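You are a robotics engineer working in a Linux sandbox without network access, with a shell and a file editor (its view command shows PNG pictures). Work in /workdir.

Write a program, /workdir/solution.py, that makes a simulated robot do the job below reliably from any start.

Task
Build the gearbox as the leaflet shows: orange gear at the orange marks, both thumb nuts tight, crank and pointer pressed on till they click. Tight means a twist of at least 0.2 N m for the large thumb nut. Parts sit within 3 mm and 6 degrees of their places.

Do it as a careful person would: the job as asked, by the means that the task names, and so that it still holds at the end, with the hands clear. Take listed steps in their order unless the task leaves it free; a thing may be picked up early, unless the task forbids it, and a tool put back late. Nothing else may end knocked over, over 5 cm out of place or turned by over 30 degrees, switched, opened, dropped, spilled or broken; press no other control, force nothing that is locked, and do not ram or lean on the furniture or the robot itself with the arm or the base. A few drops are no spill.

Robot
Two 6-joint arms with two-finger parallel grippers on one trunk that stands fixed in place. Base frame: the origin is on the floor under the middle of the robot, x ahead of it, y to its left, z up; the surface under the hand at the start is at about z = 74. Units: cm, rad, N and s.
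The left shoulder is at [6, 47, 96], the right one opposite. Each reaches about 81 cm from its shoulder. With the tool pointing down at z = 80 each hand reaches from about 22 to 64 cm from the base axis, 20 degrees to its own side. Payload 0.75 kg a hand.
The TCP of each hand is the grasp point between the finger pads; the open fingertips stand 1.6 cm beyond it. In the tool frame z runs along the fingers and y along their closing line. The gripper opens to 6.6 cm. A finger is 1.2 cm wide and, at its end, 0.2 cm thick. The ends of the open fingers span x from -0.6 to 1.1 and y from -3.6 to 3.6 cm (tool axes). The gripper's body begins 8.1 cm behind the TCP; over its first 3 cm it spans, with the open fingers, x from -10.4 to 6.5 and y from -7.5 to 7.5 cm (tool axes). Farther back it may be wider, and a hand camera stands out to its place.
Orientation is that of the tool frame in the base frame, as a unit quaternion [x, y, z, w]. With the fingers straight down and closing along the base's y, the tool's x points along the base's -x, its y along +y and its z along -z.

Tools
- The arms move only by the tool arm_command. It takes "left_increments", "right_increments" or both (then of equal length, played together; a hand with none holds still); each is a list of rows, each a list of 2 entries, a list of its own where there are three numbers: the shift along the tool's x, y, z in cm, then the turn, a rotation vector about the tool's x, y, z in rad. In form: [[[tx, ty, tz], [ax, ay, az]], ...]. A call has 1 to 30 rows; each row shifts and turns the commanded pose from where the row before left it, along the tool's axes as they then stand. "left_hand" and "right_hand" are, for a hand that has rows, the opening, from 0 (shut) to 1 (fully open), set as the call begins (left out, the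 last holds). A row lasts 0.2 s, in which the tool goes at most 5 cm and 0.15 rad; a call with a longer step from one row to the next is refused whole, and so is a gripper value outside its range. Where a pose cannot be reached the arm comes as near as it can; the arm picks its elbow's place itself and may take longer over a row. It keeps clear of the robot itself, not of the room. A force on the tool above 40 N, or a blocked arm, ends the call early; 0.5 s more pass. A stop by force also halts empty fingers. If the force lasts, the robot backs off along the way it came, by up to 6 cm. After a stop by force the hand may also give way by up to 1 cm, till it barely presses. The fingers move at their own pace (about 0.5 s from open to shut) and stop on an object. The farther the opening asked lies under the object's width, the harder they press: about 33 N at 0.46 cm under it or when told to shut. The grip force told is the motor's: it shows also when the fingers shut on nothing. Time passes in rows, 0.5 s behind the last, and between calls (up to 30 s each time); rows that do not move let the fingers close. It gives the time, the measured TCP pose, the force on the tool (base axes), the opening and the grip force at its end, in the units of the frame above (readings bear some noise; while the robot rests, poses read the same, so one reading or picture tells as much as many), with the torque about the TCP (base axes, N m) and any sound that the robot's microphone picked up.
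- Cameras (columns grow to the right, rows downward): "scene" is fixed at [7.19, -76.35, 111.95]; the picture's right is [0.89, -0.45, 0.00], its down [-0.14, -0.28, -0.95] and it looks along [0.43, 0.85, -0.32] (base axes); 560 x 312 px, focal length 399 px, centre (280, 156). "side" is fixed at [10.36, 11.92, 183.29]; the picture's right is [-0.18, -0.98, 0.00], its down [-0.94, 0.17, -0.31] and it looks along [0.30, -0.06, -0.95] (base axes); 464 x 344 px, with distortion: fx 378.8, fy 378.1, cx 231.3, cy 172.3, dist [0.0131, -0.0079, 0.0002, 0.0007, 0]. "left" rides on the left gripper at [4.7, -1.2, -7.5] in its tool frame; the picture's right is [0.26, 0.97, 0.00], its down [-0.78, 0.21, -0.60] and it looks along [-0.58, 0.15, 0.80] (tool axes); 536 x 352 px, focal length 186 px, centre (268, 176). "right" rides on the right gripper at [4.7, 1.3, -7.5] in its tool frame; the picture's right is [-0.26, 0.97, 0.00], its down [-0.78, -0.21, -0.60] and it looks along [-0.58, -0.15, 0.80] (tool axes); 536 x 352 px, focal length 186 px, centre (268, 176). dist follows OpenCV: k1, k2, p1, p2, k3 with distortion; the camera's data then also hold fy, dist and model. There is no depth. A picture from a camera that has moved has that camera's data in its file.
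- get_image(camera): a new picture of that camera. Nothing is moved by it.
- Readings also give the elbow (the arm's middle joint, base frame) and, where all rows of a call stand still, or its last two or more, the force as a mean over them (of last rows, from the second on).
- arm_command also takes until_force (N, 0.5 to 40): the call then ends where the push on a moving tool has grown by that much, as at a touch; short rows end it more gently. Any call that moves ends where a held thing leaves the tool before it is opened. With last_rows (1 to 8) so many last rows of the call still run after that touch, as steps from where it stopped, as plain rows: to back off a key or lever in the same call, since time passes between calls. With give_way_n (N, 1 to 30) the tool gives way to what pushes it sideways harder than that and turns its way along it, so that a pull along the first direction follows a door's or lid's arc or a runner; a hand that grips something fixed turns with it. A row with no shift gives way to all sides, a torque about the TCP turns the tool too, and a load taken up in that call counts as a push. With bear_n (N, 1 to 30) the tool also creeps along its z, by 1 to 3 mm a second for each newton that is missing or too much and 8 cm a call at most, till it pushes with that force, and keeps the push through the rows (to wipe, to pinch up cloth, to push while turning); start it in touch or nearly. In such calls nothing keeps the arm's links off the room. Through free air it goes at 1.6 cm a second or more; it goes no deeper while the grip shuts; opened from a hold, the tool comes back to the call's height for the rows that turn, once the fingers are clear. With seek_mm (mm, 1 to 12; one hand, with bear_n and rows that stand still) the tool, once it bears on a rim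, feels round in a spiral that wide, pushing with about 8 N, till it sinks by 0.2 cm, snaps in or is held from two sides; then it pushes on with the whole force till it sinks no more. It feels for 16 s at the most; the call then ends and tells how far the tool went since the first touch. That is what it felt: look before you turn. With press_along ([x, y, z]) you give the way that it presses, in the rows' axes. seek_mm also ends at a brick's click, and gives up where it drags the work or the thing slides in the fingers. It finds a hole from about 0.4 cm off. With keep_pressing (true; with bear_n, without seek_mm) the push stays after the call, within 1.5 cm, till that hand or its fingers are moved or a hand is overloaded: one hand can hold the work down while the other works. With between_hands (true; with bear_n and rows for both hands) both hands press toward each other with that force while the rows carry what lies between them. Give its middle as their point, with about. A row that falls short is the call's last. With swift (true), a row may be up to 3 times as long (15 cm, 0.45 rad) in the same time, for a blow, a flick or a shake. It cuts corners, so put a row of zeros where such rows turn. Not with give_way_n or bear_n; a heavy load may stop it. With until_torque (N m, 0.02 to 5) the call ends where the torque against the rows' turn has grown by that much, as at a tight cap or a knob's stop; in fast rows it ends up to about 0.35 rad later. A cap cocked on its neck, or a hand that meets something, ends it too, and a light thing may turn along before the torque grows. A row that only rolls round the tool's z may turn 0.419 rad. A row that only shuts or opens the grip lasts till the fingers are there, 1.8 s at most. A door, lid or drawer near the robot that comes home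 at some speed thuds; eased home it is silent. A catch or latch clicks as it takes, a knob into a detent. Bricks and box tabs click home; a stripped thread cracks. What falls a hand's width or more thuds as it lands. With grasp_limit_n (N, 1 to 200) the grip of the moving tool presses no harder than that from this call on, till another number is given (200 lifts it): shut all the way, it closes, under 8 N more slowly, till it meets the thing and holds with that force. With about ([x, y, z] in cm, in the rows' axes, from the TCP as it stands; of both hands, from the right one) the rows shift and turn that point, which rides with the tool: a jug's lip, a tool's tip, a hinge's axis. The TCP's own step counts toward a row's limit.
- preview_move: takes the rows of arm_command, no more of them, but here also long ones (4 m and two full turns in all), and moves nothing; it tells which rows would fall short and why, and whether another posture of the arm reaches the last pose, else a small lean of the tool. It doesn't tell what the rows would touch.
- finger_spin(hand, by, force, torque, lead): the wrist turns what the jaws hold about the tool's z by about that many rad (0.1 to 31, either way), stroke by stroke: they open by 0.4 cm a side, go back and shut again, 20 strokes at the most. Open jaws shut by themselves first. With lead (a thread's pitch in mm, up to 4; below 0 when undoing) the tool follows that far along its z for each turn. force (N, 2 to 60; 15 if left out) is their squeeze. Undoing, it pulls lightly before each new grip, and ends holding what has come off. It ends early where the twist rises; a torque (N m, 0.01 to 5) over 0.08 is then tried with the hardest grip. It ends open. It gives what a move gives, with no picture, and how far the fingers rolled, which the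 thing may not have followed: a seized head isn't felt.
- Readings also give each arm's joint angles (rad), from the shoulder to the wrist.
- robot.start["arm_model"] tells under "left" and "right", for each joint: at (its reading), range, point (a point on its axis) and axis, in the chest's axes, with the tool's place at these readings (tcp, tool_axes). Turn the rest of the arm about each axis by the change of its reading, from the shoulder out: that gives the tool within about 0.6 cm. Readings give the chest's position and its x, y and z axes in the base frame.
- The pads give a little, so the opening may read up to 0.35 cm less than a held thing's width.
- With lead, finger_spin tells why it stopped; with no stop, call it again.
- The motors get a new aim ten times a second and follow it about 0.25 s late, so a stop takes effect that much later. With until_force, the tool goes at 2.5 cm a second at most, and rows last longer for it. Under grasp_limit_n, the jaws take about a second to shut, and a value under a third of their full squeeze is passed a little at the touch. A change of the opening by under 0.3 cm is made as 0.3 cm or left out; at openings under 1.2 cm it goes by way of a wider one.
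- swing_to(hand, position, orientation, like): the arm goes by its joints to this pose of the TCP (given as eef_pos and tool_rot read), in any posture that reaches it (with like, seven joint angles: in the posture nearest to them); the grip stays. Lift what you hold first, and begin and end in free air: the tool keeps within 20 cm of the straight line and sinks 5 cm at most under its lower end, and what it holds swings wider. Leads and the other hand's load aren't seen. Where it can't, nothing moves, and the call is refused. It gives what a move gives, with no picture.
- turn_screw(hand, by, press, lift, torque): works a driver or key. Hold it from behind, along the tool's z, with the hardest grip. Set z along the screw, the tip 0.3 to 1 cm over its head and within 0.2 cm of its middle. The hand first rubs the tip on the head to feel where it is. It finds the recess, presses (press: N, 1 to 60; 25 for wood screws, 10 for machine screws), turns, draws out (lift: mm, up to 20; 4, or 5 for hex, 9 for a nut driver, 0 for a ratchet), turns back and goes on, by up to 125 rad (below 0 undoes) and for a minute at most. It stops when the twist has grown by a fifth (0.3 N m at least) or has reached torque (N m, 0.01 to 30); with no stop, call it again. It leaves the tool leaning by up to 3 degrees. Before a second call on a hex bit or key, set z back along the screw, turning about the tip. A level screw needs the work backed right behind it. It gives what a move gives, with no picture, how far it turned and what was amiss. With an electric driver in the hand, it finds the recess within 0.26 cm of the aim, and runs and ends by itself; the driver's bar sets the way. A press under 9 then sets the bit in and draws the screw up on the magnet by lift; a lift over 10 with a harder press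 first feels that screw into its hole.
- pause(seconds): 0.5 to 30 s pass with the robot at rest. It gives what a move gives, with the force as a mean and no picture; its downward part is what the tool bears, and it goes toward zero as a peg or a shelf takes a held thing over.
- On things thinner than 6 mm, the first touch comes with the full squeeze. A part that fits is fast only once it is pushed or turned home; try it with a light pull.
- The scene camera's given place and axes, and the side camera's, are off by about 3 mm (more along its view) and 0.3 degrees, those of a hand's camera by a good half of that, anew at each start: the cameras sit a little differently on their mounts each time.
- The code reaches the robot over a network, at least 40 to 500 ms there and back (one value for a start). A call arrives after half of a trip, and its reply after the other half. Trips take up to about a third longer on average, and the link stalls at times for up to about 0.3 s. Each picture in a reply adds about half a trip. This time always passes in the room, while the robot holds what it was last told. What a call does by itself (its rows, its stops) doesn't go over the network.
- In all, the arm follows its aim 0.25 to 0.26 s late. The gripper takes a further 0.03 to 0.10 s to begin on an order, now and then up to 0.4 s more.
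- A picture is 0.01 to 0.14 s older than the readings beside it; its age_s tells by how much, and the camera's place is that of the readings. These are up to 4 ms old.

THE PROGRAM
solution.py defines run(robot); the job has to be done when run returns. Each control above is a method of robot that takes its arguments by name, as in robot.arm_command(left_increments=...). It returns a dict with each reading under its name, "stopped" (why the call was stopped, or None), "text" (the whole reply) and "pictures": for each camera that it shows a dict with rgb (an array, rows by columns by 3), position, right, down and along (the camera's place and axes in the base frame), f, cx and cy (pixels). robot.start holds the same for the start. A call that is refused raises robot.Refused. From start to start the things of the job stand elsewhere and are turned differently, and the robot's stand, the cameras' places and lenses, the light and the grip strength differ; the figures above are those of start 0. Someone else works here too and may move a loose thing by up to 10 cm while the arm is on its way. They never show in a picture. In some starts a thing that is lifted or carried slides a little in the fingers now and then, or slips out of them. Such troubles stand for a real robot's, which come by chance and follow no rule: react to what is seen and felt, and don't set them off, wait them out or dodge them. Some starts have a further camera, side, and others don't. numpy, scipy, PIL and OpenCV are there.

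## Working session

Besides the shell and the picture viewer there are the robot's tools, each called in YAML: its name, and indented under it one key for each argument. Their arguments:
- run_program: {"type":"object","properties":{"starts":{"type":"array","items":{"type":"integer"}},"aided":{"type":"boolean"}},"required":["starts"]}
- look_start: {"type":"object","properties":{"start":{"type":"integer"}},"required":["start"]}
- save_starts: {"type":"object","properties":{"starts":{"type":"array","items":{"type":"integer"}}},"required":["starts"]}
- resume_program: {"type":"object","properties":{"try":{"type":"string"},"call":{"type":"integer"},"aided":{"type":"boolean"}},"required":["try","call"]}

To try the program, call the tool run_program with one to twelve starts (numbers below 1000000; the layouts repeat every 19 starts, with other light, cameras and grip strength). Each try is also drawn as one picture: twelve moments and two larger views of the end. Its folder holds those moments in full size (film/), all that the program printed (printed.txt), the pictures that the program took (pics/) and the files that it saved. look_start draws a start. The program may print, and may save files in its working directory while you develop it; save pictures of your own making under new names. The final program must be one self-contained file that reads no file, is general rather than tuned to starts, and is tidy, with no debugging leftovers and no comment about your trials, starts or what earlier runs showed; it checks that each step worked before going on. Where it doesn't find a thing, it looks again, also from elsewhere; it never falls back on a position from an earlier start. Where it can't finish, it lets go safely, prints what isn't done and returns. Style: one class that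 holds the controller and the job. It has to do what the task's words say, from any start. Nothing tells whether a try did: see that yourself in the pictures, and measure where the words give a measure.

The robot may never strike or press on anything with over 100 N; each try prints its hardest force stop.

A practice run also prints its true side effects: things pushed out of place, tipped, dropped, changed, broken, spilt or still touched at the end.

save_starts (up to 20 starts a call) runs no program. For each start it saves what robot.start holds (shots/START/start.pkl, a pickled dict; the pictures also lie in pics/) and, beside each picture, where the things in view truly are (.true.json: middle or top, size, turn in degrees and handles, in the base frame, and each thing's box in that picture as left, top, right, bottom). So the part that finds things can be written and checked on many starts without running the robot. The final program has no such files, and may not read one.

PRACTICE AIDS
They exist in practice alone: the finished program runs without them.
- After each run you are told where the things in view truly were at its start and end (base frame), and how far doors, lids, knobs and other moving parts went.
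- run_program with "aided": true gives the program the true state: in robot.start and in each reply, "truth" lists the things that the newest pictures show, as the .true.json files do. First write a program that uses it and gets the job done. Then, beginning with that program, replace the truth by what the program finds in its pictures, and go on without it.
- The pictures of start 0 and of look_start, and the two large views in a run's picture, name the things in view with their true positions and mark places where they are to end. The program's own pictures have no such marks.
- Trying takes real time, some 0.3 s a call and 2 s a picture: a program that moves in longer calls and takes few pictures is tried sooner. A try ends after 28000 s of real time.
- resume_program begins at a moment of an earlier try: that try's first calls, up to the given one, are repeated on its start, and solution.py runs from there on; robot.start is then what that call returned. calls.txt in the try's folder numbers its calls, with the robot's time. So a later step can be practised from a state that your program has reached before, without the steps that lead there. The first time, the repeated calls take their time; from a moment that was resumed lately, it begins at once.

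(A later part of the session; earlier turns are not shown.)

```bash
cd /workdir; cat src/f_plan.py src/g_hand.py
```

```text
    # ------------------------------------------------------------ planning

    def obstacles(self, without=None):
        found = [apply(self.pose_of(part), part.shape.cloud) for part in self.parts
                 if part.pose is not None and part is not without and not any(part is hand.held for hand in self.hands)]
        if self.leaflet is not None:
            sheet = np.mgrid[-LEAFLET[0] / 2 - 1:LEAFLET[0] / 2 + 1.1:2, 0:LEAFLET[1] + 1.5:2, 1:2].reshape(3, -1).T
            found.append(apply(self.leaflet, sheet))
        return np.vstack(found)

    def posture_cost(self, hand, poses):
        """How awkward tool poses, and those just above them, are for an arm; infinite out of reach."""
        cost = 3 * np.arccos(np.clip(-poses[..., 2, 2], -1, 1)) ** 2
        for lift in (0, 2.5):
            q, distance = joints_for(hand.shoulder - lift * UP, poses)
            _, lean, _, roll, pitch, twist = np.moveaxis(q, -1, 0)
            fine = (24 < distance) & (distance < STRETCH) & (.32 < pitch) & (pitch < 2.05) & (np.abs(roll) < 2.5)
            fine &= (np.abs(twist) < 2.85) & (lean < 1.15)
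            cost = cost + np.where(fine, .06 * np.maximum(distance - 56, 0) ** 2 + .06 * twist ** 2 + .15 * roll ** 2
                                   + 3 * np.maximum(.65 - pitch, 0) ** 2, np.inf)
        x, y, z = np.moveaxis(poses[..., :3, :3] @ HAND_CORNERS.T + poses[..., :3, 3:], -2, 0)
        clear = (z > TABLE + .5) & (np.hypot(x, np.maximum(np.abs(y) - TRUNK[0], 0)) > TRUNK[1])
        return np.where(clear.all(-1), cost, np.inf)

    def contact_cost(self, pose, opening, points, graze):
        """How near the hand comes to the table and to the points; infinite if it touches, or its fingertips more than graze them."""
        points = apply(inverse(pose), points[np.linalg.norm(points - pose[:3, 3], axis=1) < 24])
        fingers = finger(-1, opening) + finger(1, opening)
        cost = 0.
        for part in fingers + HAND_BODY:
            fine = part is fingers[0] or part is fingers[3]
            gap = apply(pose, part.points)[:, 2].min() - TABLE + .3 * fine
            if len(points):
                gap = min(gap, depth_in(part, points).min())
            gap = gap * 4 + .3 if fine else gap
            if gap < .5 - 4 * graze * fine:
                return np.inf
            cost += max(0, 2 - gap) ** 2
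        return cost

    def best_pose(self, costs, poses, opening, points, graze=0.):
        """The whole cost and the number of the best of the tool poses, whose postures cost so much."""
        best = np.inf, None
        for number in np.argsort(costs):
            if costs[number] >= best[0]:
                break
            cost = costs[number] + self.contact_cost(poses[number], opening, points, graze)
            if cost < best[0]:
                best = cost, number
        return best

    def alike(self, part, pose):
        """The poses in which a part lies just as in this one."""
        count = part.shape.symmetry or 24
        return np.array([spun(pose, 2 * np.pi * k / count) for k in range(count)])

    def resting(self, kind, rot, spot, level=TABLE):
        return frame(np.r_[spot[:2] - (rot @ kind.centre)[:2], level - (kind.points @ rot[2]).min()], rot)

    def free_places(self, part, rots):
        """Poses with these orientations in which the part would rest on the bare table, clear of all else."""
        others = self.obstacles(part)[:, :2]
        found = []
        for spot in np.mgrid[22:64:5, -40:50:6].reshape(2, -1).T:
            if self.on_table(self.wood, ring(2, spot, 8)).min() < .3:
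                continue
            near = others[np.linalg.norm(others - spot, axis=1) < part.shape.radius + 3]
            for rot in rots:
                pose = self.resting(part.shape, rot, spot)
                own = apply(pose, part.shape.cloud[::5])[:, :2]
                if self.on_table(self.wood, own).min() > .3 and np.linalg.norm(own[:, None] - near, axis=2).min(initial=9) > 2.5:
                    found.append(pose)
        return found

    def stopovers(self, part):
        """Places where the part could be set down to be gripped anew, each as the poses that lie alike."""
        rots = [about_z(heading) @ rest for rest in part.shape.stable
                for heading in ROUND[::36 if rest[2, 2] > .99 and not part.shape.symmetry else 3]]
        return [self.alike(part, pose) for pose in self.free_places(part, rots)]

    def plan(self, part, targets):
        """The first grip on the cheapest way to one of the targets, straight or by way of the table."""
        options = [(hand, grip) for hand in self.hands for grip in part.shape.grips]
        places = [self.alike(part, self.pose_of(part)), np.array(targets)]
        points = self.obstacles(part)
        postures, exact, cost = {}, {}, np.zeros((len(options), 0))
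        for more in (False, True):
            places += self.stopovers(part) if more else []
            for place in range(cost.shape[1], len(places)):
                for hand in self.hands:
                    mine = [k for k, option in enumerate(options) if option[0] is hand]
                    tools = places[place][None] @ np.array([options[k][1].frame for k in mine])[:, None]
                    postures.update({(k, place): row for k, row in zip(mine, self.posture_cost(hand, tools))})
                cost = np.c_[cost, [postures[k, place].min() + options[k][1].cost / 2 for k in range(len(options))]]
            while True:
                total, way = cheapest_way(cost)
                unsure = [edge for edge in way if edge not in exact]
                if not unsure:
                    break
                for k, place in unsure:
                    grip = options[k][1]
                    value, exact[k, place] = self.best_pose(postures[k, place], places[place] @ grip.frame, grip.width + .9, points)
                    cost[k, place] = value + grip.cost / 2
            if total < REGRIP + .5:
                break
        if not way:
            return None
        (k, _), (_, place) = way[:2]
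        hand, grip = options[k]
        return Record(cost=total, hand=hand, grip=grip, take=places[0][exact[k, 0]] @ grip.frame, final=place == 1, targets=places[place])

    def plan_tumble(self, part):
        """The easiest of the grips that turn a part over."""
        points, plans = self.obstacles(part), []
        for hand in self.hands:
            for grip in part.shape.tumbles:
                take = self.pose_of(part) @ grip.frame
                cost = self.best_pose(self.posture_cost(hand, take[None]), [take], grip.width + .9, points)[0] + grip.cost
                if np.isfinite(cost) and abs(take[2, 1]) < .3:
                    plans.append(Record(cost=cost, hand=hand, grip=grip, take=take, final=False))
        return min(plans, key=lambda plan: plan.cost, default=None)

    def plan_put(self, hand, targets):
        """The cost of the best of the targets for the held part, as it is held, and that target."""
        tools = targets @ inverse(hand.held.pose)
        cost, number = self.best_pose(self.posture_cost(hand, tools), tools, hand.opening + .9, self.obstacles(), graze=.3)
        return cost, None if number is None else targets[number]

    def around(self, seat, holds, without=None):
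        """For each hand and grip, the tool poses all round a seat's axis, going clockwise, and what each costs."""
        points = self.obstacles(without)
        for hand in self.hands:
            for grip in holds:
                poses = np.array([spun(seat, -angle) @ grip.frame for angle in ROUND])
                costs = self.posture_cost(hand, poses)
                for k in np.flatnonzero(np.isfinite(costs)):
                    costs[k] += self.contact_cost(shifted(poses[k], .4 * UP), grip.width + 1., points, .3)
                yield hand, grip, poses, costs

    def plan_strokes(self, nut, seat):
        """The hand, the grip and the first angle of the longest easy turn about a seat, and the length of that turn."""
        best = -np.inf, None
        for hand, grip, _, costs in self.around(self.pose_of(self.base) @ seat, nut.shape.grips, nut):
            for first in range(len(ROUND)):
                run = np.roll(costs, -first)[:21]
                values = 4 * np.log(ROUND[2:21]) - np.maximum.accumulate(run)[2:]
                if values.max() > best[0]:
                    best = values.max(), Record(hand=hand, grip=grip, first=ROUND[first], sweep=ROUND[2 + values.argmax()])
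        if best[1] is None:
            raise Unfinished(f'no hand can turn the {nut.name}')
        return best[1]

    def plan_press(self, pose, top):
        """The hand and the tool's orientation that can best press on a part at this pose, so high over its underside."""
        best = np.inf, None
        for hand, grip, poses, costs in self.around(pose, grips([(0, 0, top)], .6, tilts=np.r_[TILTS, .07, .2])):
            costs = costs + 4 * grip.tilt + .2 * np.abs(joints_for(hand.shoulder, poses)[0] - hand.joints).sum(1)
            if costs.min() < best[0]:
                best = costs.min(), Record(hand=hand, like=poses[costs.argmin(), :3, :3])
        if best[1] is None:
            raise Unfinished('no hand can press the part home')
        return best[1]

    # ------------------------------------------------------------ handling

    def dropped(self, hand):
        part, hand.held = hand.held, None
        self.lose(part)
        raise Setback(f'the {part.name} slipped out of the fingers')

    def may_slide(self, hand, amount=1.):
        """Allows for the held part having slid and swivelled between the fingertips."""
        self.loosen(hand.held, amount * np.array([.06, .02, .06, .008, .035, .015]), FINGERTIP - .5 * UP)

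    def may_have_moved(self, amount=1.):
        """Allows for the base having been pushed along the table."""
        self.loosen(self.base, amount * np.array([.1, .1, 0, 0, 0, .01]))

    def refit(self, view, part, poses):
        """Starts the fit of a part's outline anew, from the likeliest of some poses."""
        others = self.in_view(view)

        def score(pose):
            part.pose = pose
            return outline_match(view, self.visible_outline(view, part, others), inverse(view.camera) @ self.pose_of(part), 7)
        part.pose = max(poses, key=score)

    def check_hold(self, hand, amount=1.):
        """Looks at the held part, and finds it anew if it has slid or swivelled far between the fingertips."""
        part = hand.held
        if hand.opening < .4:
            self.dropped(hand)
        self.may_slide(hand, amount)
        view = self.look(hand)
        if part.support is not None and part.support < .6:
            down = -self.pose_of(hand)[2, :3] * [1, 0, 1]
            self.refit(view, part, [shifted(turned(part.pose, [0, angle, 0], FINGERTIP - .5 * UP), slide * down)
                                    for slide in (0, .3, -.3) for angle in np.r_[0, np.arange(-.8, .81, .16 / part.shape.radius ** .5)]])
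            self.may_slide(hand, 2.)
            self.correct(view, [part], 10)

    def steer(self, hand, goal, point, tolerance, tries=4, looks=True):
        """Moves until a point that rides on the tool is within a tolerance (x, y, z) of where goal() has it."""
        for _ in range(tries):
            self.move(hand, goal(), 4., free=True)
            if looks:
                self.check_hold(hand, .3) if hand.held else self.look(hand)
            if np.linalg.norm((apply(goal(), point) - apply(self.pose_of(hand), point)) / tolerance) < 1:
                return True
        return False

    def grasp_pose(self, part, plan):
        like = plan.take[:3, :3] if part.shape.symmetry == 0 else None
        poses = [tool_for(pose, inverse(plan.grip.frame), like) for pose in self.alike(part, self.pose_of(part))[:2]]
        return max(poses[:max(1, part.shape.symmetry)], key=lambda pose: np.trace(pose[:3, :3].T @ plan.take[:3, :3]))

    def expect(self, hand, part):
        """Looks whether a part still lies where it was."""
        self.look(hand)
        if part.support is not None and part.support < .4:
            self.lose(part)
            raise Setback(f'the {part.name} is not where it was')

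    def grasp(self, part, plan):
        hand, width = plan.hand, plan.grip.width
        above = lambda height: lambda: shifted(self.grasp_pose(part, plan), height * UP)
        self.travel(hand, above(5)(), min(WIDEST, width + (2. if part.shape.teeth else 1.1)))
        self.loosen(part, [.2, .2, .05, .02, .02, .02])
        self.expect(hand, part)
        self.steer(hand, above(2 if part.shape.teeth else 1.3), FINGERTIP, [.25, .25, .5])
        self.steer(hand, above(0), FINGERTIP, [.13, .13, .09], looks=False)
        self.expect(hand, part)
        if np.linalg.norm((above(0)() - self.pose_of(hand))[:3, 3] / [.17, .17, .12]) > 1:
            self.steer(hand, above(0), FINGERTIP, [.13, .13, .09], looks=False)
        self.set_jaws(hand, 0)
        if not width - .6 < hand.opening < width + .3:
            self.set_jaws(hand, min(WIDEST, max(width, hand.opening) + 1.1))
            self.rise(hand, 3.)
            self.lose(part)
            raise Setback(f'the fingers missed the {part.name}')
        hand.held, part.seat = part, None
        self.attach(part, hand, [.04, .12, .04, .015, .02, .02])

    def take(self, part, plan):
        self.grasp(part, plan)
        self.rise(plan.hand, 2.5, 3.)
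        self.check_hold(plan.hand)

    def aim_at(self, hand, targets, parent=None):
        """Chooses among the targets, which ride with a parent, and returns how the held part is to be put there."""
        target = self.plan_put(hand, targets)[1]
        if target is None:
            return None
        return Record(hand=hand, part=hand.held, parent=parent, like=(target @ inverse(hand.held.pose))[:3, :3],
                      seat=target if parent is None else inverse(self.pose_of(parent)) @ target)

    def seat_of(self, put):
        return put.seat if put.parent is None else self.pose_of(put.parent) @ put.seat

    def carrying_pose(self, put, height, aside=np.zeros(3)):
        target = shifted(self.seat_of(put), height * UP + aside)
        return tool_for(target, put.part.pose, put.like if put.part.shape.symmetry == 0 else None)

    def height(self, put):
        return (self.pose_of(put.part) - self.seat_of(put))[2, 3]

    def carry(self, put, height, aside=np.zeros(3)):
        for _ in range(2):
            self.travel(put.hand, self.carrying_pose(put, height, aside))
            self.may_have_moved()
            self.check_hold(put.hand)
            if put.parent is None or self.base.support is None or self.base.support > .4:
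                return
            self.may_have_moved(40.)
            self.find_base(put.hand)
        raise Setback('the base is not where it was')

    def hover(self, put, height, tolerance=.08, tries=4, aside=lambda: np.zeros(3)):
        goal = lambda: self.carrying_pose(put, height, aside())
        return self.steer(put.hand, goal, put.part.pose[:3, 3], [tolerance, tolerance, .2], tries)

    def work(self, put, aim, twist, wiggle, force=2., turns=2):
        """Twists the hand and what it holds to and fro and leads them round a small circle, under a push."""
        hand, count = put.hand, 8 * turns
        start = shifted(aim, UP * ((self.pose_of(hand) - aim)[2, 3] - .04))
        middle, poses = apply(start, hand.held.pose[:3, 3] if hand.held else FINGERTIP), []
        for row in range(1, count + 2):
            phase, size = min(row, count) * np.pi / 4, wiggle * min(1, row / 4, max(0, count - row) / 3)
            poses.append(shifted(turned(start, twist * math.sin(phase) * UP, middle), size * np.array([math.cos(phase), math.sin(phase), 0])))
        path = joints_for(hand.shoulder, np.array(poses), STRETCH + .6)[0]
        hand.push = -force * UP
        return self.follow(hand, path, push=hand.push)

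    def lower(self, put, height, stride=.3, twist=0., wiggle=0., tries=3, aside=np.zeros(3)):
        """Lowers the held part to a height over its seat, working it loose where it sticks. False if it stays stuck."""
        aim, level, stalls = self.carrying_pose(put, 0, aside), self.height(put), []
        while True:
            level = max(height, level - stride)
            self.move(put.hand, shifted(aim, level * UP), max(1.5, 2 * stride))
            lag = self.height(put) - level
            if lag > .2 or lag > .1 and put.hand.force[2] > 4:
                if len(stalls) == tries or len(stalls) > 1 and stalls[-2] < min(.45, self.height(put) + .08):
                    return False
                stalls.append(self.height(put))
                self.work(put, aim, twist, wiggle * len(stalls))
                level = self.height(put)
            elif level == height:
                return True

    def press(self, put, height, most, wiggle=0., force=4.):
        """Pushes the held part straight down to a height over its seat or to a click, as hard as it takes up to the most."""
        hand, rot, stuck, drift = put.hand, self.pose_of(put.hand)[:3, :3], 0, np.zeros(3)
        for _ in range(24):
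            before = self.height(put)
            level = max(height - .08, before - .3)
            aim = frame(self.seat_of(put)[:3, 3] + level * UP + drift - rot @ put.part.pose[:3, 3], rot)
            if not self.move(hand, aim, 2., push=-force * UP):
                return
            if wiggle and before - self.height(put) < .1 and not self.work(put, aim, 0, wiggle, force, 1):
                return
            sunk = before - self.height(put)
            if not hand.held:
                self.loosen(put.part, [.04, .04, .02, .01, .01, .01])
                self.may_have_moved(.2)
                self.look(hand)
            if self.height(put) > .35:
                drift = np.clip(drift + (self.seat_of(put) - self.pose_of(put.part))[:3, 3] * [.5, .5, 0], -.35, .35)
            stuck = stuck + 1 if sunk < .05 and force >= most else 0
            if self.height(put) < height or stuck > 1 or self.clicked:
                return
            force = np.clip(force + (3.5 if sunk < .05 else np.clip((before - sunk - level) / self.give(hand), -8, 3.5)), 3, most)

    def touching(self, plan, place, height=0.):
        """The tool pose with the lowest corners of the fingertips at a height over a place."""
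        corner = FINGERTIP + [np.clip(-3.5 * plan.like[2, 0], -TIP_HALF, TIP_HALF), 0, 0]
        return frame(place + height * UP - plan.like @ corner, plan.like)

    def reach_over(self, plan, place, opening):
        """Brings the fingertips over a place."""
        goal, now = self.touching(plan, place, 1.), self.pose_of(plan.hand)
        if plan.hand.synced and np.linalg.norm(goal[:3, 3] - now[:3, 3]) < 3 and np.abs(goal - now)[:3, :3].max() < .3:
            self.move(plan.hand, goal, opening=opening)
        else:
            self.travel(plan.hand, goal, opening)
        self.look(plan.hand)

    def touch(self, plan, place):
        """Sets the fingertips on a place, and returns the tool's pose for that."""
        self.steer(plan.hand, lambda: self.touching(plan, place(), .3), FINGERTIP, [.11, .11, .3], 3)
        aim = self.touching(plan, place())
        self.move(plan.hand, aim, 2., push=-2 * UP)
        return aim

    def tamp(self, plan, place, forces, wiggle=0.):
        """Presses with the fingertips on a place, with one force after the other until something clicks."""
        hand, aim = plan.hand, self.touch(plan, place)
        for force in forces:
            if not self.lean(hand, -force * UP) or not self.work(plan, aim, 0, wiggle, force, 1) or self.clicked:
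                break
        self.lean(hand, NO_PUSH)
        self.rise(hand, .5)
        self.may_have_moved(.5)

    def let_go(self, put, sigmas, about=None):
        hand = put.hand
        self.attach(put.part, put.parent, np.zeros(6))
        self.loosen(put.part, sigmas, about)
        hand.held = None
        if hand.push[2] < -4:
            self.lean(hand, -3 * UP, 3)
        self.set_jaws(hand, min(WIDEST, hand.opening + 1.))

    def set_down(self, hand, targets=None):
        """Sets the held part down on the bare table, at one of the targets if that can be done."""
        put = None if targets is None else self.aim_at(hand, shifted_all(targets, .1))
        if put is None:
            put = self.aim_at(hand, shifted_all(np.vstack(self.stopovers(hand.held)), .1))
        if put is None:
            raise Unfinished(f'there is no place to set the {hand.held.name} down')
        self.carry(put, 2.)
        self.hover(put, .6, .3, 2)
        self.lower(put, -.5, .25, tries=0)
        self.let_go(put, [.1, .1, .1, .04, .04, .04])
        self.rise(hand, 4.)

    def tumble(self, part):
        """Turns a part that cannot be fitted as it lies toward upright, and lets it topple on the bare table."""
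        plan = self.plan_tumble(part)
        if plan is None:
            raise Unfinished(f'the {part.name} cannot be taken as it lies')
        self.take(part, plan)
        rots = [leaning(heading, .88 if plan.grip.tilt <= 0 else -.7) @ part.pose[:3, :3] for heading in ROUND[::3]]
        places = self.free_places(part, rots)
        self.set_down(plan.hand, [pose for pose in places if 25 < np.linalg.norm(pose[:2, 3] - plan.hand.shoulder[:2]) < 46] or places)
        self.lose(part)
```

```bash
cd /workdir; cat src/e_find.py
```

```text
    # ------------------------------------------------------------ finding

    def ground(self, view, pixel, level):
        """Where a pixel's ray meets a level."""
        camera = view.camera
        ray = camera[:3, :3] @ np.r_[(pixel - view.centre) / view.f, 1]
        return camera[:3, 3] + ray * (level - camera[2, 3]) / min(ray[2], -1e-3)

    def known_pixels(self, view, without=None):
        """For each pixel the number of the colour that known parts should give it."""
        out = np.zeros(view.free.shape, np.uint8)
        for part in self.in_view(view, 70.):
            if without is None or without is not part and without is not part.parent:
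                drawn = paint(view, part.shape.looks, inverse(view.camera) @ self.pose_of(part), out.shape)
                out[drawn > 0] = drawn[drawn > 0]
        return out

    def in_range(self, view, place):
        """Whether a place is over the table, not behind the leaflet, and seen near and steeply enough to tell things apart."""
        ray = view.camera[:3, 3] - place
        if self.leaflet is not None:
            eye, point = apply(inverse(self.leaflet), [view.camera[:3, 3], place])
            if point[2] < 0 < eye[2] and abs(eye[0] + (point - eye)[0] * eye[2] / (eye - point)[2]) < LEAFLET[0] / 2 + 2:
                return False
        return np.linalg.norm(ray) < min(46, 1.75 * ray[2]) and (AREA[0] < place[:2]).all() and (place[:2] < AREA[1]).all()

    def blobs(self, view, kind):
        """Windows on the patches of a part's colour that no known part accounts for; notes which pixels can tell."""
        known = self.known_pixels(view, self.base if kind is self.base.shape else None)
        view.usable = (view.free > 0) & ~grown((known > 0) & ((known != COLOURS.index('dark')) | (kind.colour == 'dark')), 3)
        for colour in {'yellow', 'green', 'blue', 'orange', 'white' if kind is self.base.shape else 'blue'}:
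            if all(part.shows != colour for part in kind.looks):
                view.usable &= ~view.masks[colour][0]
        floor = view.masks['wood'][0] | view.masks['pale' if kind.colour in ('dark', 'white') else 'grey'][0] | grown(known, 2)
        found = []
        for mask in view.masks[kind.colour]:
            mask = mask & view.usable
            joined = cv2.morphologyEx(mask.astype(np.uint8), cv2.MORPH_CLOSE if kind.colour == 'seal' else cv2.MORPH_OPEN, np.ones((2, 2)))
            _, labels, boxes, middles = cv2.connectedComponentsWithStats(joined)
            for label in np.flatnonzero(boxes[1:, 4] > 25) + 1:
                place = self.ground(view, middles[label], kind.level + .7)
                seen = apply(inverse(view.camera), place)
                size = 2 * kind.radius * view.f / seen[2]
                if not (self.in_range(view, place) and .25 < boxes[label, 2:4].max() / size < 2.4):
                    continue
                blob = filled(grown(labels == label, 1) & mask, kind.colour == 'seal') & view.usable
                around = grown(blob, 6) & ~grown(blob, 3) & (view.free > 0)
                if floor[around].sum() < .55 * around.sum():
                    continue
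                width = min(1.1 * boxes[label, 2:4].max() + size, 700)
                zoom, corner = 90 / width, middles[label] - width / 2
                cut = lambda picture: cv2.warpAffine(picture.astype(np.float32), np.c_[zoom * np.eye(2), (.5 - corner) * zoom - .5], (90, 90))
                others = {COLOURS.index(part.shows): cut(view.masks[part.shows][0]) for part in kind.looks
                          if part.shows not in (None, kind.colour)}
                found.append(Record(view=view, corner=corner, zoom=zoom, mask=cut(blob), usable=cut(view.usable) > .5, others=others,
                                    place=place, pixel=middles[label], middle=middle_of(cut(blob)),
                                    whole=(view.free[grown(blob, 2)] > 0).all() and not (blob[0].any() or blob[:, [0, -1]].any())))
        return found

    def likeness(self, kind, blob, pose):
        """How well a part at a pose covers a blob, and how far the blob's middle lies from that of its picture."""
        drawn = paint(blob.view, kind.looks, inverse(blob.view.camera) @ pose, blob.mask.shape, blob.corner, blob.zoom)
        own = drawn == COLOURS.index(kind.colour)
        seen = own & blob.usable
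        if not seen.any():
            return 0., np.zeros(2)
        both = blob.mask[seen].sum()
        value = both / (max(seen.sum(), .6 * own.sum()) + blob.mask.sum() - both)
        for number, mask in blob.others.items():
            patch = (drawn == number) & blob.usable
            value *= .7 + .3 * (mask[patch].sum() + 3) / (patch.sum() + 5)
        return value, (blob.middle - middle_of(seen)) / blob.zoom

    def guesses(self, kind, blob):
        """For each way that a part can lie, the two poses that look most like a blob."""
        found, steps = [], 48 if kind.radius > 8 else 20
        for number, rest in enumerate(kind.rests):
            trials = []
            for step in range(1 if abs(rest[2, 2]) > .99 and not kind.symmetry else steps // (kind.symmetry or 1)):
                pose = self.resting(kind, about_z(2 * np.pi * step / steps) @ rest, blob.place, kind.level)
                for _ in range(3):
                    value, miss = self.likeness(kind, blob, pose)
                    pose = shifted(pose, blob.place - self.ground(blob.view, blob.pixel - miss, kind.level + .7))
                    if value < .1:
                        break
                trials.append(Record(value=value - .05 * (number > 0), pose=pose, centre=apply(pose, kind.centre),
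                                     upright=number == 0, view=blob.view))
            found += sorted(trials, key=lambda trial: -trial.value)[:2]
        return sorted(found, key=lambda trial: -trial.value)

    def candidates(self, views, kind):
        """Where the pictures show something like a part of this kind that isn't known, the likeliest first."""
        found = [self.guesses(kind, blob)[0] for view in views for blob in self.blobs(view, kind)]
        found, places = sorted((one for one in found if one.value > .45), key=lambda one: -one.value), []
        for one in found:
            near = [place for place in places if np.linalg.norm((place.centre - one.centre)[:2]) < max(2.6, kind.radius)]
            if not near:
                one.values = {}
                places.append(one)
            (near or [one])[0].values.setdefault(id(one.view), one.value - .45)
        return sorted(places, key=lambda place: -sum(list(place.values.values())[:3]))

    def votes(self, kind, pose, views, slack):
        """For each picture that can tell, how well it shows the part at a pose or within the slack of it, and its blob."""
        found = []
        for view in views:
            to_camera = inverse(view.camera) @ pose
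            centre = apply(to_camera, kind.centre)
            if centre[2] < 5:
                continue
            pixel, scale, trials = project(view, centre[None])[0], centre[2] / view.f, []
            for blob in view.blobs:
                if np.linalg.norm(blob.pixel - pixel) * scale < .8 * kind.radius + 2 * slack:
                    shift = view.camera[:3, :2] @ self.likeness(kind, blob, pose)[1] * scale
                    value = self.likeness(kind, blob, shifted(pose, shift))[0] * math.exp(-.15 * shift @ shift / slack ** 2)
                    trials.append((value, blob))
            if trials:
                value, blob = max(trials, key=lambda trial: trial[0])
                found.append((max(value, .25), 1. if blob.whole else .4, blob))
            elif (pick(view.usable.view(np.uint8), project(view, apply(to_camera, kind.points[::7]))[None], 0) > 0).mean() > .9:
                found.append((.25, .5, None))
        return found

    def recognise(self, views, kind, slack):
        """The poses in which the pictures agree that a part of this kind lies that isn't known, the likeliest first."""
        for view in views:
            view.blobs = self.blobs(view, kind)

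        def score(pose):
            votes = sorted(vote[:2] for vote in self.votes(kind, pose, views, slack))
            votes = np.array(votes[len(votes) > 2:] + [(.4, .2)])
            lowest = apply(pose, kind.points)[:, 2].min() - kind.level
            return votes[:, 0] @ votes[:, 1] / votes[:, 1].sum() - .06 * max(0, abs(lowest) - .3) ** 2 / slack

        ways = .2 * math.sqrt(kind.radius) * np.eye(3)[:2 if kind is self.base.shape else 3]
        slides = [lambda pose, size, way=way: shifted(pose, size * way) for way in ways]
        turns = [lambda pose, size, axis=axis: turned(pose, size * axis, apply(pose, kind.centre)) for axis in .2 * np.eye(3)]
        left, found = sorted((blob for view in views for blob in view.blobs), key=lambda blob: (not blob.whole, blob.zoom)), []
        while left:
            starts = [(score(one.pose) - .03 * (not one.upright), one) for one in self.guesses(kind, left.pop(0)) if one.value > .35]
            trials = []
            for value, one in sorted(starts, key=lambda start: -start[0])[:4]:
                if value > max(.36, max(start[0] for start in starts) - .12):
                    value, pose = climb(score, one.pose, slides + turns[2:])
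                    trials.append(Record(value=value - .03 * (not one.upright), pose=pose, rests=True))
                    if kind is not self.base.shape and .45 < value < .8:
                        value, pose = climb(score, pose, slides + turns)
                        trials.append(Record(value=value - .09, pose=pose, rests=False))
            best = max(trials, key=lambda trial: trial.value, default=None)
            if best and best.value > .48:
                seen = [blob for value, _, blob in self.votes(kind, best.pose, views, slack) if value > .5]
                best.centre, best.views = apply(best.pose, kind.centre), len(seen)
                found.append(best)
                if best.value > .62:
                    left = [blob for blob in left if not any(blob.view is other.view and np.linalg.norm(blob.pixel - other.pixel) < 8 for other in seen)]
        return apart(sorted(found, key=lambda one: -(one.value - .4) * min(one.views, 4) ** .5), max(2, .8 * kind.radius))

    def bores(self, view):
        """The round dark spots in a picture that could top a standing sleeve: their places, and how well its outline fits."""
        cell, size = .125, 560
        corner = np.r_[view.camera[:2, 3] - cell * size / 2, TABLE + 5.2]
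        lens = np.array([[view.f, 0, view.centre[0]], [0, view.f, view.centre[1]], [0, 0, 1]])
        plane = lens @ (inverse(view.camera) @ frame(corner, cell * np.eye(3)))[:3, [0, 1, 3]]
        usable = (view.free > 0) & ~grown(self.known_pixels(view), 2) & view.masks['dull'][0]
        darkness, usable = (cv2.warpPerspective(picture.astype(np.float32), plane, (size, size), flags=cv2.WARP_INVERSE_MAP | cv2.INTER_LINEAR)
                            for picture in (view.maps['dark'], usable))
        rim = cv2.circle(np.zeros((11, 11), np.uint8), (5, 5), 5, 1)
        depth = (cv2.blur(darkness, (5, 5)) - cv2.dilate(darkness, rim)) * (cv2.blur(usable, (5, 5)) > .6)
        rows, columns = np.nonzero((depth > .12) & (depth == cv2.dilate(depth, np.ones((9, 9), np.uint8))))
        found = []
        for place in corner + cell * np.c_[columns, rows, 0 * rows]:
            to_camera = inverse(view.camera) @ frame(place - 5 * UP)
            if self.in_range(view, place):
                value = outline_match(view, outline(view, self.sleeves[0].shape.edges[:1], to_camera, 1.5), to_camera, 3)
                found += [Record(place=place, value=value, eye=view.camera[:3, 3])] * bool(value > .4)
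        return found

    def standing(self, views, kind, slack):
        """The poses in which the pictures agree that the bore of a standing sleeve shows, the likeliest first."""
        spots, found = [view.bores for view in views if kind is self.sleeves[0].shape], []
        for place in (spot.place for seen in spots for spot in seen):
            away = lambda spot: np.linalg.norm(spot.place - place)
            near = [spot for spot in (min(seen, key=away) for seen in spots if seen) if away(spot) < 3 * slack]
            rays = np.array([(spot.place - spot.eye) / np.linalg.norm(spot.place - spot.eye) for spot in near])
            across = np.eye(3) - rays[:, None] * rays[..., None]
            gaps = np.array([spot.place - place for spot in near])[..., None]
            shift = np.linalg.solve(across.sum(0) + np.diag([0, 0, 2 * slack]), (across @ gaps).sum(0))
            agree = np.exp(-.5 * np.square(across @ (gaps - shift) / slack).sum((1, 2)))
            pose = frame(place + shift[:, 0] - 5 * UP)
            found.append(Record(value=agree @ [spot.value ** 2 for spot in near] - shift[2, 0] ** 2, views=len(near),
                                pose=pose, centre=apply(pose, kind.centre), rests=True))
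        return apart(sorted((one for one in found if one.value > .3), key=lambda one: -one.value), 1.5)

    def sight(self, view, part, pose):
        """Takes a recognised pose as a rough measurement, and fits the outline from there."""
        ray = (pose - self.pose_of(view.hand.camera))[:3, 3]
        self.pin(part, view.hand.camera, pose, [.15, .15, 1., .1, .1, .05], aligning(UP, ray / np.linalg.norm(ray)))
        self.correct(view, [part], 5)

    def map_table(self, view):
        """Notes for each square centimetre of the table that is in sight whether it shows wood or something pale."""
        seen = apply(inverse(view.camera), GRID)
        near = np.flatnonzero((seen[:, 2] > 5) & (np.linalg.norm(seen, axis=1) < 55))
        pixels = np.round(project(view, seen[near])).astype(int)
        inside = (pixels >= 0).all(1) & (pixels < view.free.shape[::-1]).all(1)
        near, (u, v) = near[inside], pixels[inside].T
        clear = (view.free[v, u] > 0) & ~grown(self.known_pixels(view), 3)[v, u]
        near, u, v = near[clear], u[clear], v[clear]
        self.wood[near] += .5 * (2. * view.masks['wood'][0][v, u] - 1 - self.wood[near])
        self.paper[near] += .5 * (view.masks['pale'][0][v, u] - self.paper[near])

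    def on_table(self, values, points):
        """What a map of the table holds at these points."""
        cells = np.clip(np.round(points[..., :2] - AREA[0]).astype(int), 0, AREA[1] - AREA[0] - 1)
        return values.reshape(AREA[1] - AREA[0])[cells[..., 0], cells[..., 1]]

    def find_leaflet(self):
        """Finds the leaflet's lower edge, behind the base, with wood before it and paper behind it."""
        along = np.arange(-20, 21, 2.)
        strips = [np.array([(x, y) for x in depths for y in ys]) for depths, ys in (
            ((-2, -1), along), ((1, 2), along), ((1, 2, 3), (-24, -23, 23, 24)))]
        places = self.pose_of(self.base)[:2, 3] + np.mgrid[10:34:.5, -18:18].reshape(2, -1).T
        best = 0.
        for heading in np.radians(np.arange(-40, 41, 2)):
            before, behind, beside = (places[:, None] + strip @ about_z(heading)[:2, :2].T for strip in strips)
            scores = self.on_table(self.wood, before).mean(1) + self.on_table(self.paper - self.wood, behind).mean(1) / 2
            scores += .3 * self.on_table(self.wood, beside).mean(1)
            if scores.max() > best:
                best, place, yaw = scores.max(), places[scores.argmax()], heading
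        if best > .9:
            self.leaflet = frame([*place, TABLE], about_z(yaw) @ about_y(LEAFLET_LEAN) @ np.array([[0, 0, -1], [-1, 0, 0], [0, 1, 0]]))

    def view_of(self, hand, target, distance, heading=0., tilt=0.):
        self.travel(hand, self.clear_pose(hand, self.viewing(hand, target, distance, heading, tilt)), None if hand.held else WIDEST)
        view = self.look(hand)
        self.map_table(view)
        view.bores = self.bores(view)
        return view

    def find_base(self, hand):
        """Finds the base in this hand's pictures, however far it or the arm is from where it was thought to be."""
        spots = [] if self.base.pose is None else [self.base.pose[:2, 3]]
        for x, y in spots + [(47, 0), (52, 12), (40, 12), (40, -12), (52, -12), (30, 0)]:
            self.travel(hand, self.viewing(hand, np.array([x, y, TABLE]), 31., .6 * hand.side), None if hand.held else WIDEST)
            view = self.photograph(hand)
            for found in self.recognise([view], self.base.shape, 1.)[:1]:
                if self.base.pose is None:
                    self.assume(self.base, found.pose, [4, 4, .01, .001, .001, .3])
                self.sight(view, self.base, found.pose)
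                if (self.base.support or 0) > .6:
                    return
        raise Unfinished('the base was not found')

    def missing(self, kind=None):
        return [part for part in self.parts if part.pose is None and (kind is None or part.shape is kind)]

    def lose(self, part):
        part.last, part.pose, part.parent, part.seat = apply(self.pose_of(part), part.shape.centre), None, None, None

    def inspect(self, kind, place, shift=0.):
        """Looks at a place closely from several sides, and takes over the parts of a kind that it recognises."""
        hand, views = self.hands[int(place[1] < 0)], []
        for heading, tilt in ((.6, .45), (-.6, .25), (0, -.15), (1.2, .55)):
            views.append(self.view_of(hand, place, 21., (heading + .3 * shift) * hand.side, tilt - .2 * shift))
            if len(views) > 1 and self.adopt(views, kind, place):
                return

    def adopt(self, views, kind, place):
        """Takes over the parts of a kind that the pictures agree on. True if one of them is near the place."""
        found = [one for one in self.standing(views, kind, .35) if one.value > .65 and one.views > 1]
        found = found or [one for one in self.recognise(views, kind, .4) if one.value > .55 and one.views > 1]
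        there = False
        for part, one in zip(self.missing(kind), found):
            tilt, supports = .03 if one.rests and not kind.teeth else .12, []
            self.assume(part, one.pose, [.25, .25, .25, tilt, tilt, .1])
            for view in views:
                self.set_joints(view.hand, view.joints)
                self.correct(view, [part], 7)
                supports.append(.6 if part.support is None else part.support)
            part.found = one
            if min(one.value, .8) + np.mean(sorted(supports)[-2:]) < 1.25:
                part.pose = None
            there |= part.pose is not None and np.linalg.norm(one.centre - place) < kind.radius + 2
        return there

    def search(self, spots, views=(), shift=0.):
        """Takes pictures of spots on the table, each from a heading, and inspects what looks like a missing part."""
        views = list(views)
        for x, y, heading in spots:
            hand = self.hands[int(y < 0)]
            views.append(self.view_of(hand, np.array([x, y, TABLE]), 31., heading * hand.side))
            del views[-1].maps, views[-1].rgb
        for kind in {id(part.shape): part.shape for part in self.missing()}.values():
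            most = len(self.missing(kind)) + 3
            for place in self.standing(views, kind, .7)[:most] + self.candidates(views, kind)[:most]:
                known = [apply(self.pose_of(part), part.shape.centre) for part in self.parts if part.pose is not None]
                if self.missing(kind) and np.linalg.norm(known - place.centre, axis=1).min() > 2:
                    self.inspect(kind, place.centre, shift)

    def survey(self, shift=0., views=()):
        spots = [(30, 8, .4), (46, 22, 0), (62, 22, 0), (66, 40, 0), (56, 58, .3), (45, 42, 0), (34, 58, .2), (24, 46, 0), (28, 32, .3)]
        self.search([(x + 5 * shift, y + 4 * shift if side > 0 else min(8 - y, -2) - 4 * shift, heading + .4 * shift)
                     for side in (1, -1) for x, y, heading in spots], views, shift)

    def find_lost(self):
        """Looks for the parts that have gone from their places, near these places."""
        for part in self.missing():
            for reach in (0, 9):
                if part.pose is None and part.last is not None:
                    x, y = np.clip(part.last[:2], (24, -55), (66, 65))
                    self.search([(x - reach, y, .5), (x + reach, y, -.3), (x, y - reach, 0), (x, y + reach, .5)][:4 if reach else 2])
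            part.last = None

    def get_ready(self):
        """Learns how the cameras and joints sit, and where the base, the leaflet and the parts are."""
        views = []
        for hand in self.hands:
            self.park(hand)
            self.fit_mount(self.photograph(hand))
        for hand in self.hands[::-1]:
            self.find_base(hand)
            place = self.base.pose[:3, 3].copy()
            for ahead, distance, heading, tilt in ((14, 31, .6, .35), (0, 25, .9, .1), (0, 25, 0, 0), (0, 25, .5, .6)):
                views.append(self.view_of(hand, place + [ahead, 0, 0], distance, heading * hand.side, tilt))
                del views[-1].maps, views[-1].rgb
                if ahead:
                    self.find_leaflet()
        self.survey(views=views)
        self.find_leaflet()
```

```bash
cd /workdir; ls runs | tail -30; for r in runs/029_*; do echo $r; grep -h REPORT $r/log.txt | cut -c1-200; tail -1 $r/log.txt | cut -c1-100; ls $r/ov | wc -l; done; ls -la --time-style=full-iso runs/029_start76/*.pkl | awk '{print $7,$9}' | sort
```

```text
027_start62
027_start63
027_start64
027_start65
027_start66
028_start67
028_start68
028_start69
028_start70
028_start71
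028_start72
028_start73
028_start74
028_start75
029_start76
029_start77
029_start78
029_start79
029_start80
029_start81
029_start82
029_start83
029_start84
029_start85
030_start81
031_start81
032_start81
033_start81
034_start81
035_start81
runs/029_start76
[119 282s] REPORT [] cpu 27
[1430 2240s] END
425
runs/029_start77
[118 327s] REPORT [] cpu 26
[749 1614s] END
279
runs/029_start78
[114 295s] REPORT ['OFF red-sealed bearing [0.9 0.5 0.1] tilt 0/0', 'OFF red-sealed bearing [0.9 0.5 0.1] tilt 0/0', 'OFF red-sealed bearing [1.  0.5 0.1] tilt 0/0', 'OFF red-sealed bearing [1.  0.4 0
[1193 2053s] END
369
runs/029_start79
[119 313s] REPORT [] cpu 23
[1537 2833s] END
465
runs/029_start80
[118 284s] REPORT [] cpu 26
[1313 2071s] END
386
runs/029_start81
[120 308s] REPORT ['OFF red-sealed bearing [-0.4 -1.  -0. ] tilt 0/0', 'OFF red-sealed bearing [-0.5 -1.   0. ] tilt 0/0', 'OFF red-sealed bearing [-0.6 -1.   0.1] tilt 0/0', 'OFF red-sealed bearing [
[1255 2126s] END
366
runs/029_start82
[120 320s] REPORT ['OFF pillar sleeve [-1.   0.6  0. ] tilt 1/0', 'OFF yellow gear shaft [-0.9  0.4  0. ] tilt 1/0'] cpu 20
[1724 3122s] END
509
runs/029_start83
[118 278s] REPORT ['OFF pillar sleeve [ 0.9 -0.9 -0. ] tilt 0/0', 'OFF orange gear shaft [ 1.2 -0.7  0. ] tilt 0/0', 'OFF yellow gear shaft [ 0.9 -0.7  0. ] tilt 0/0', 'OFF green gear shaft [ 1.  -0.3
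[1484 2389s] END
463
runs/029_start84
[118 292s] REPORT [] cpu 23
[1225 2149s] END
376
runs/029_start85
[120 283s] REPORT ['MISSING yellow gear shaft [33.6, 28.1, 76.3] t122'] cpu 23
[1287 1997s] END
367
07:10:05.063635414 runs/029_start76/survey.pkl
07:12:26.853032477 runs/029_start76/s0.pkl
07:14:05.920702272 runs/029_start76/s1.pkl
07:15:10.442106937 runs/029_start76/s2.pkl
07:16:04.465410107 runs/029_start76/s3.pkl
07:16:54.274316688 runs/029_start76/s4.pkl
07:17:35.365632808 runs/029_start76/s5.pkl
07:18:56.159567593 runs/029_start76/s6.pkl
07:19:44.117918784 runs/029_start76/s7.pkl
07:20:44.518887864 runs/029_start76/s8.pkl
07:21:43.584483633 runs/029_start76/s9.pkl
07:24:05.205523222 runs/029_start76/s10.pkl
07:25:18.851668812 runs/029_start76/s11.pkl
07:29:46.639678599 runs/029_start76/s12.pkl
07:36:33.716037517 runs/029_start76/s13.pkl
07:43:03.404202110 runs/029_start76/s14.pkl
07:58:28.747741541 runs/029_start76/s15.pkl
08:14:23.224582764 runs/029_start76/s16.pkl
08:32:45.616476427 runs/029_start76/s17.pkl
08:35:37.787061714 runs/029_start76/s18.pkl
08:37:23.670252853 runs/029_start76/s19.pkl
```

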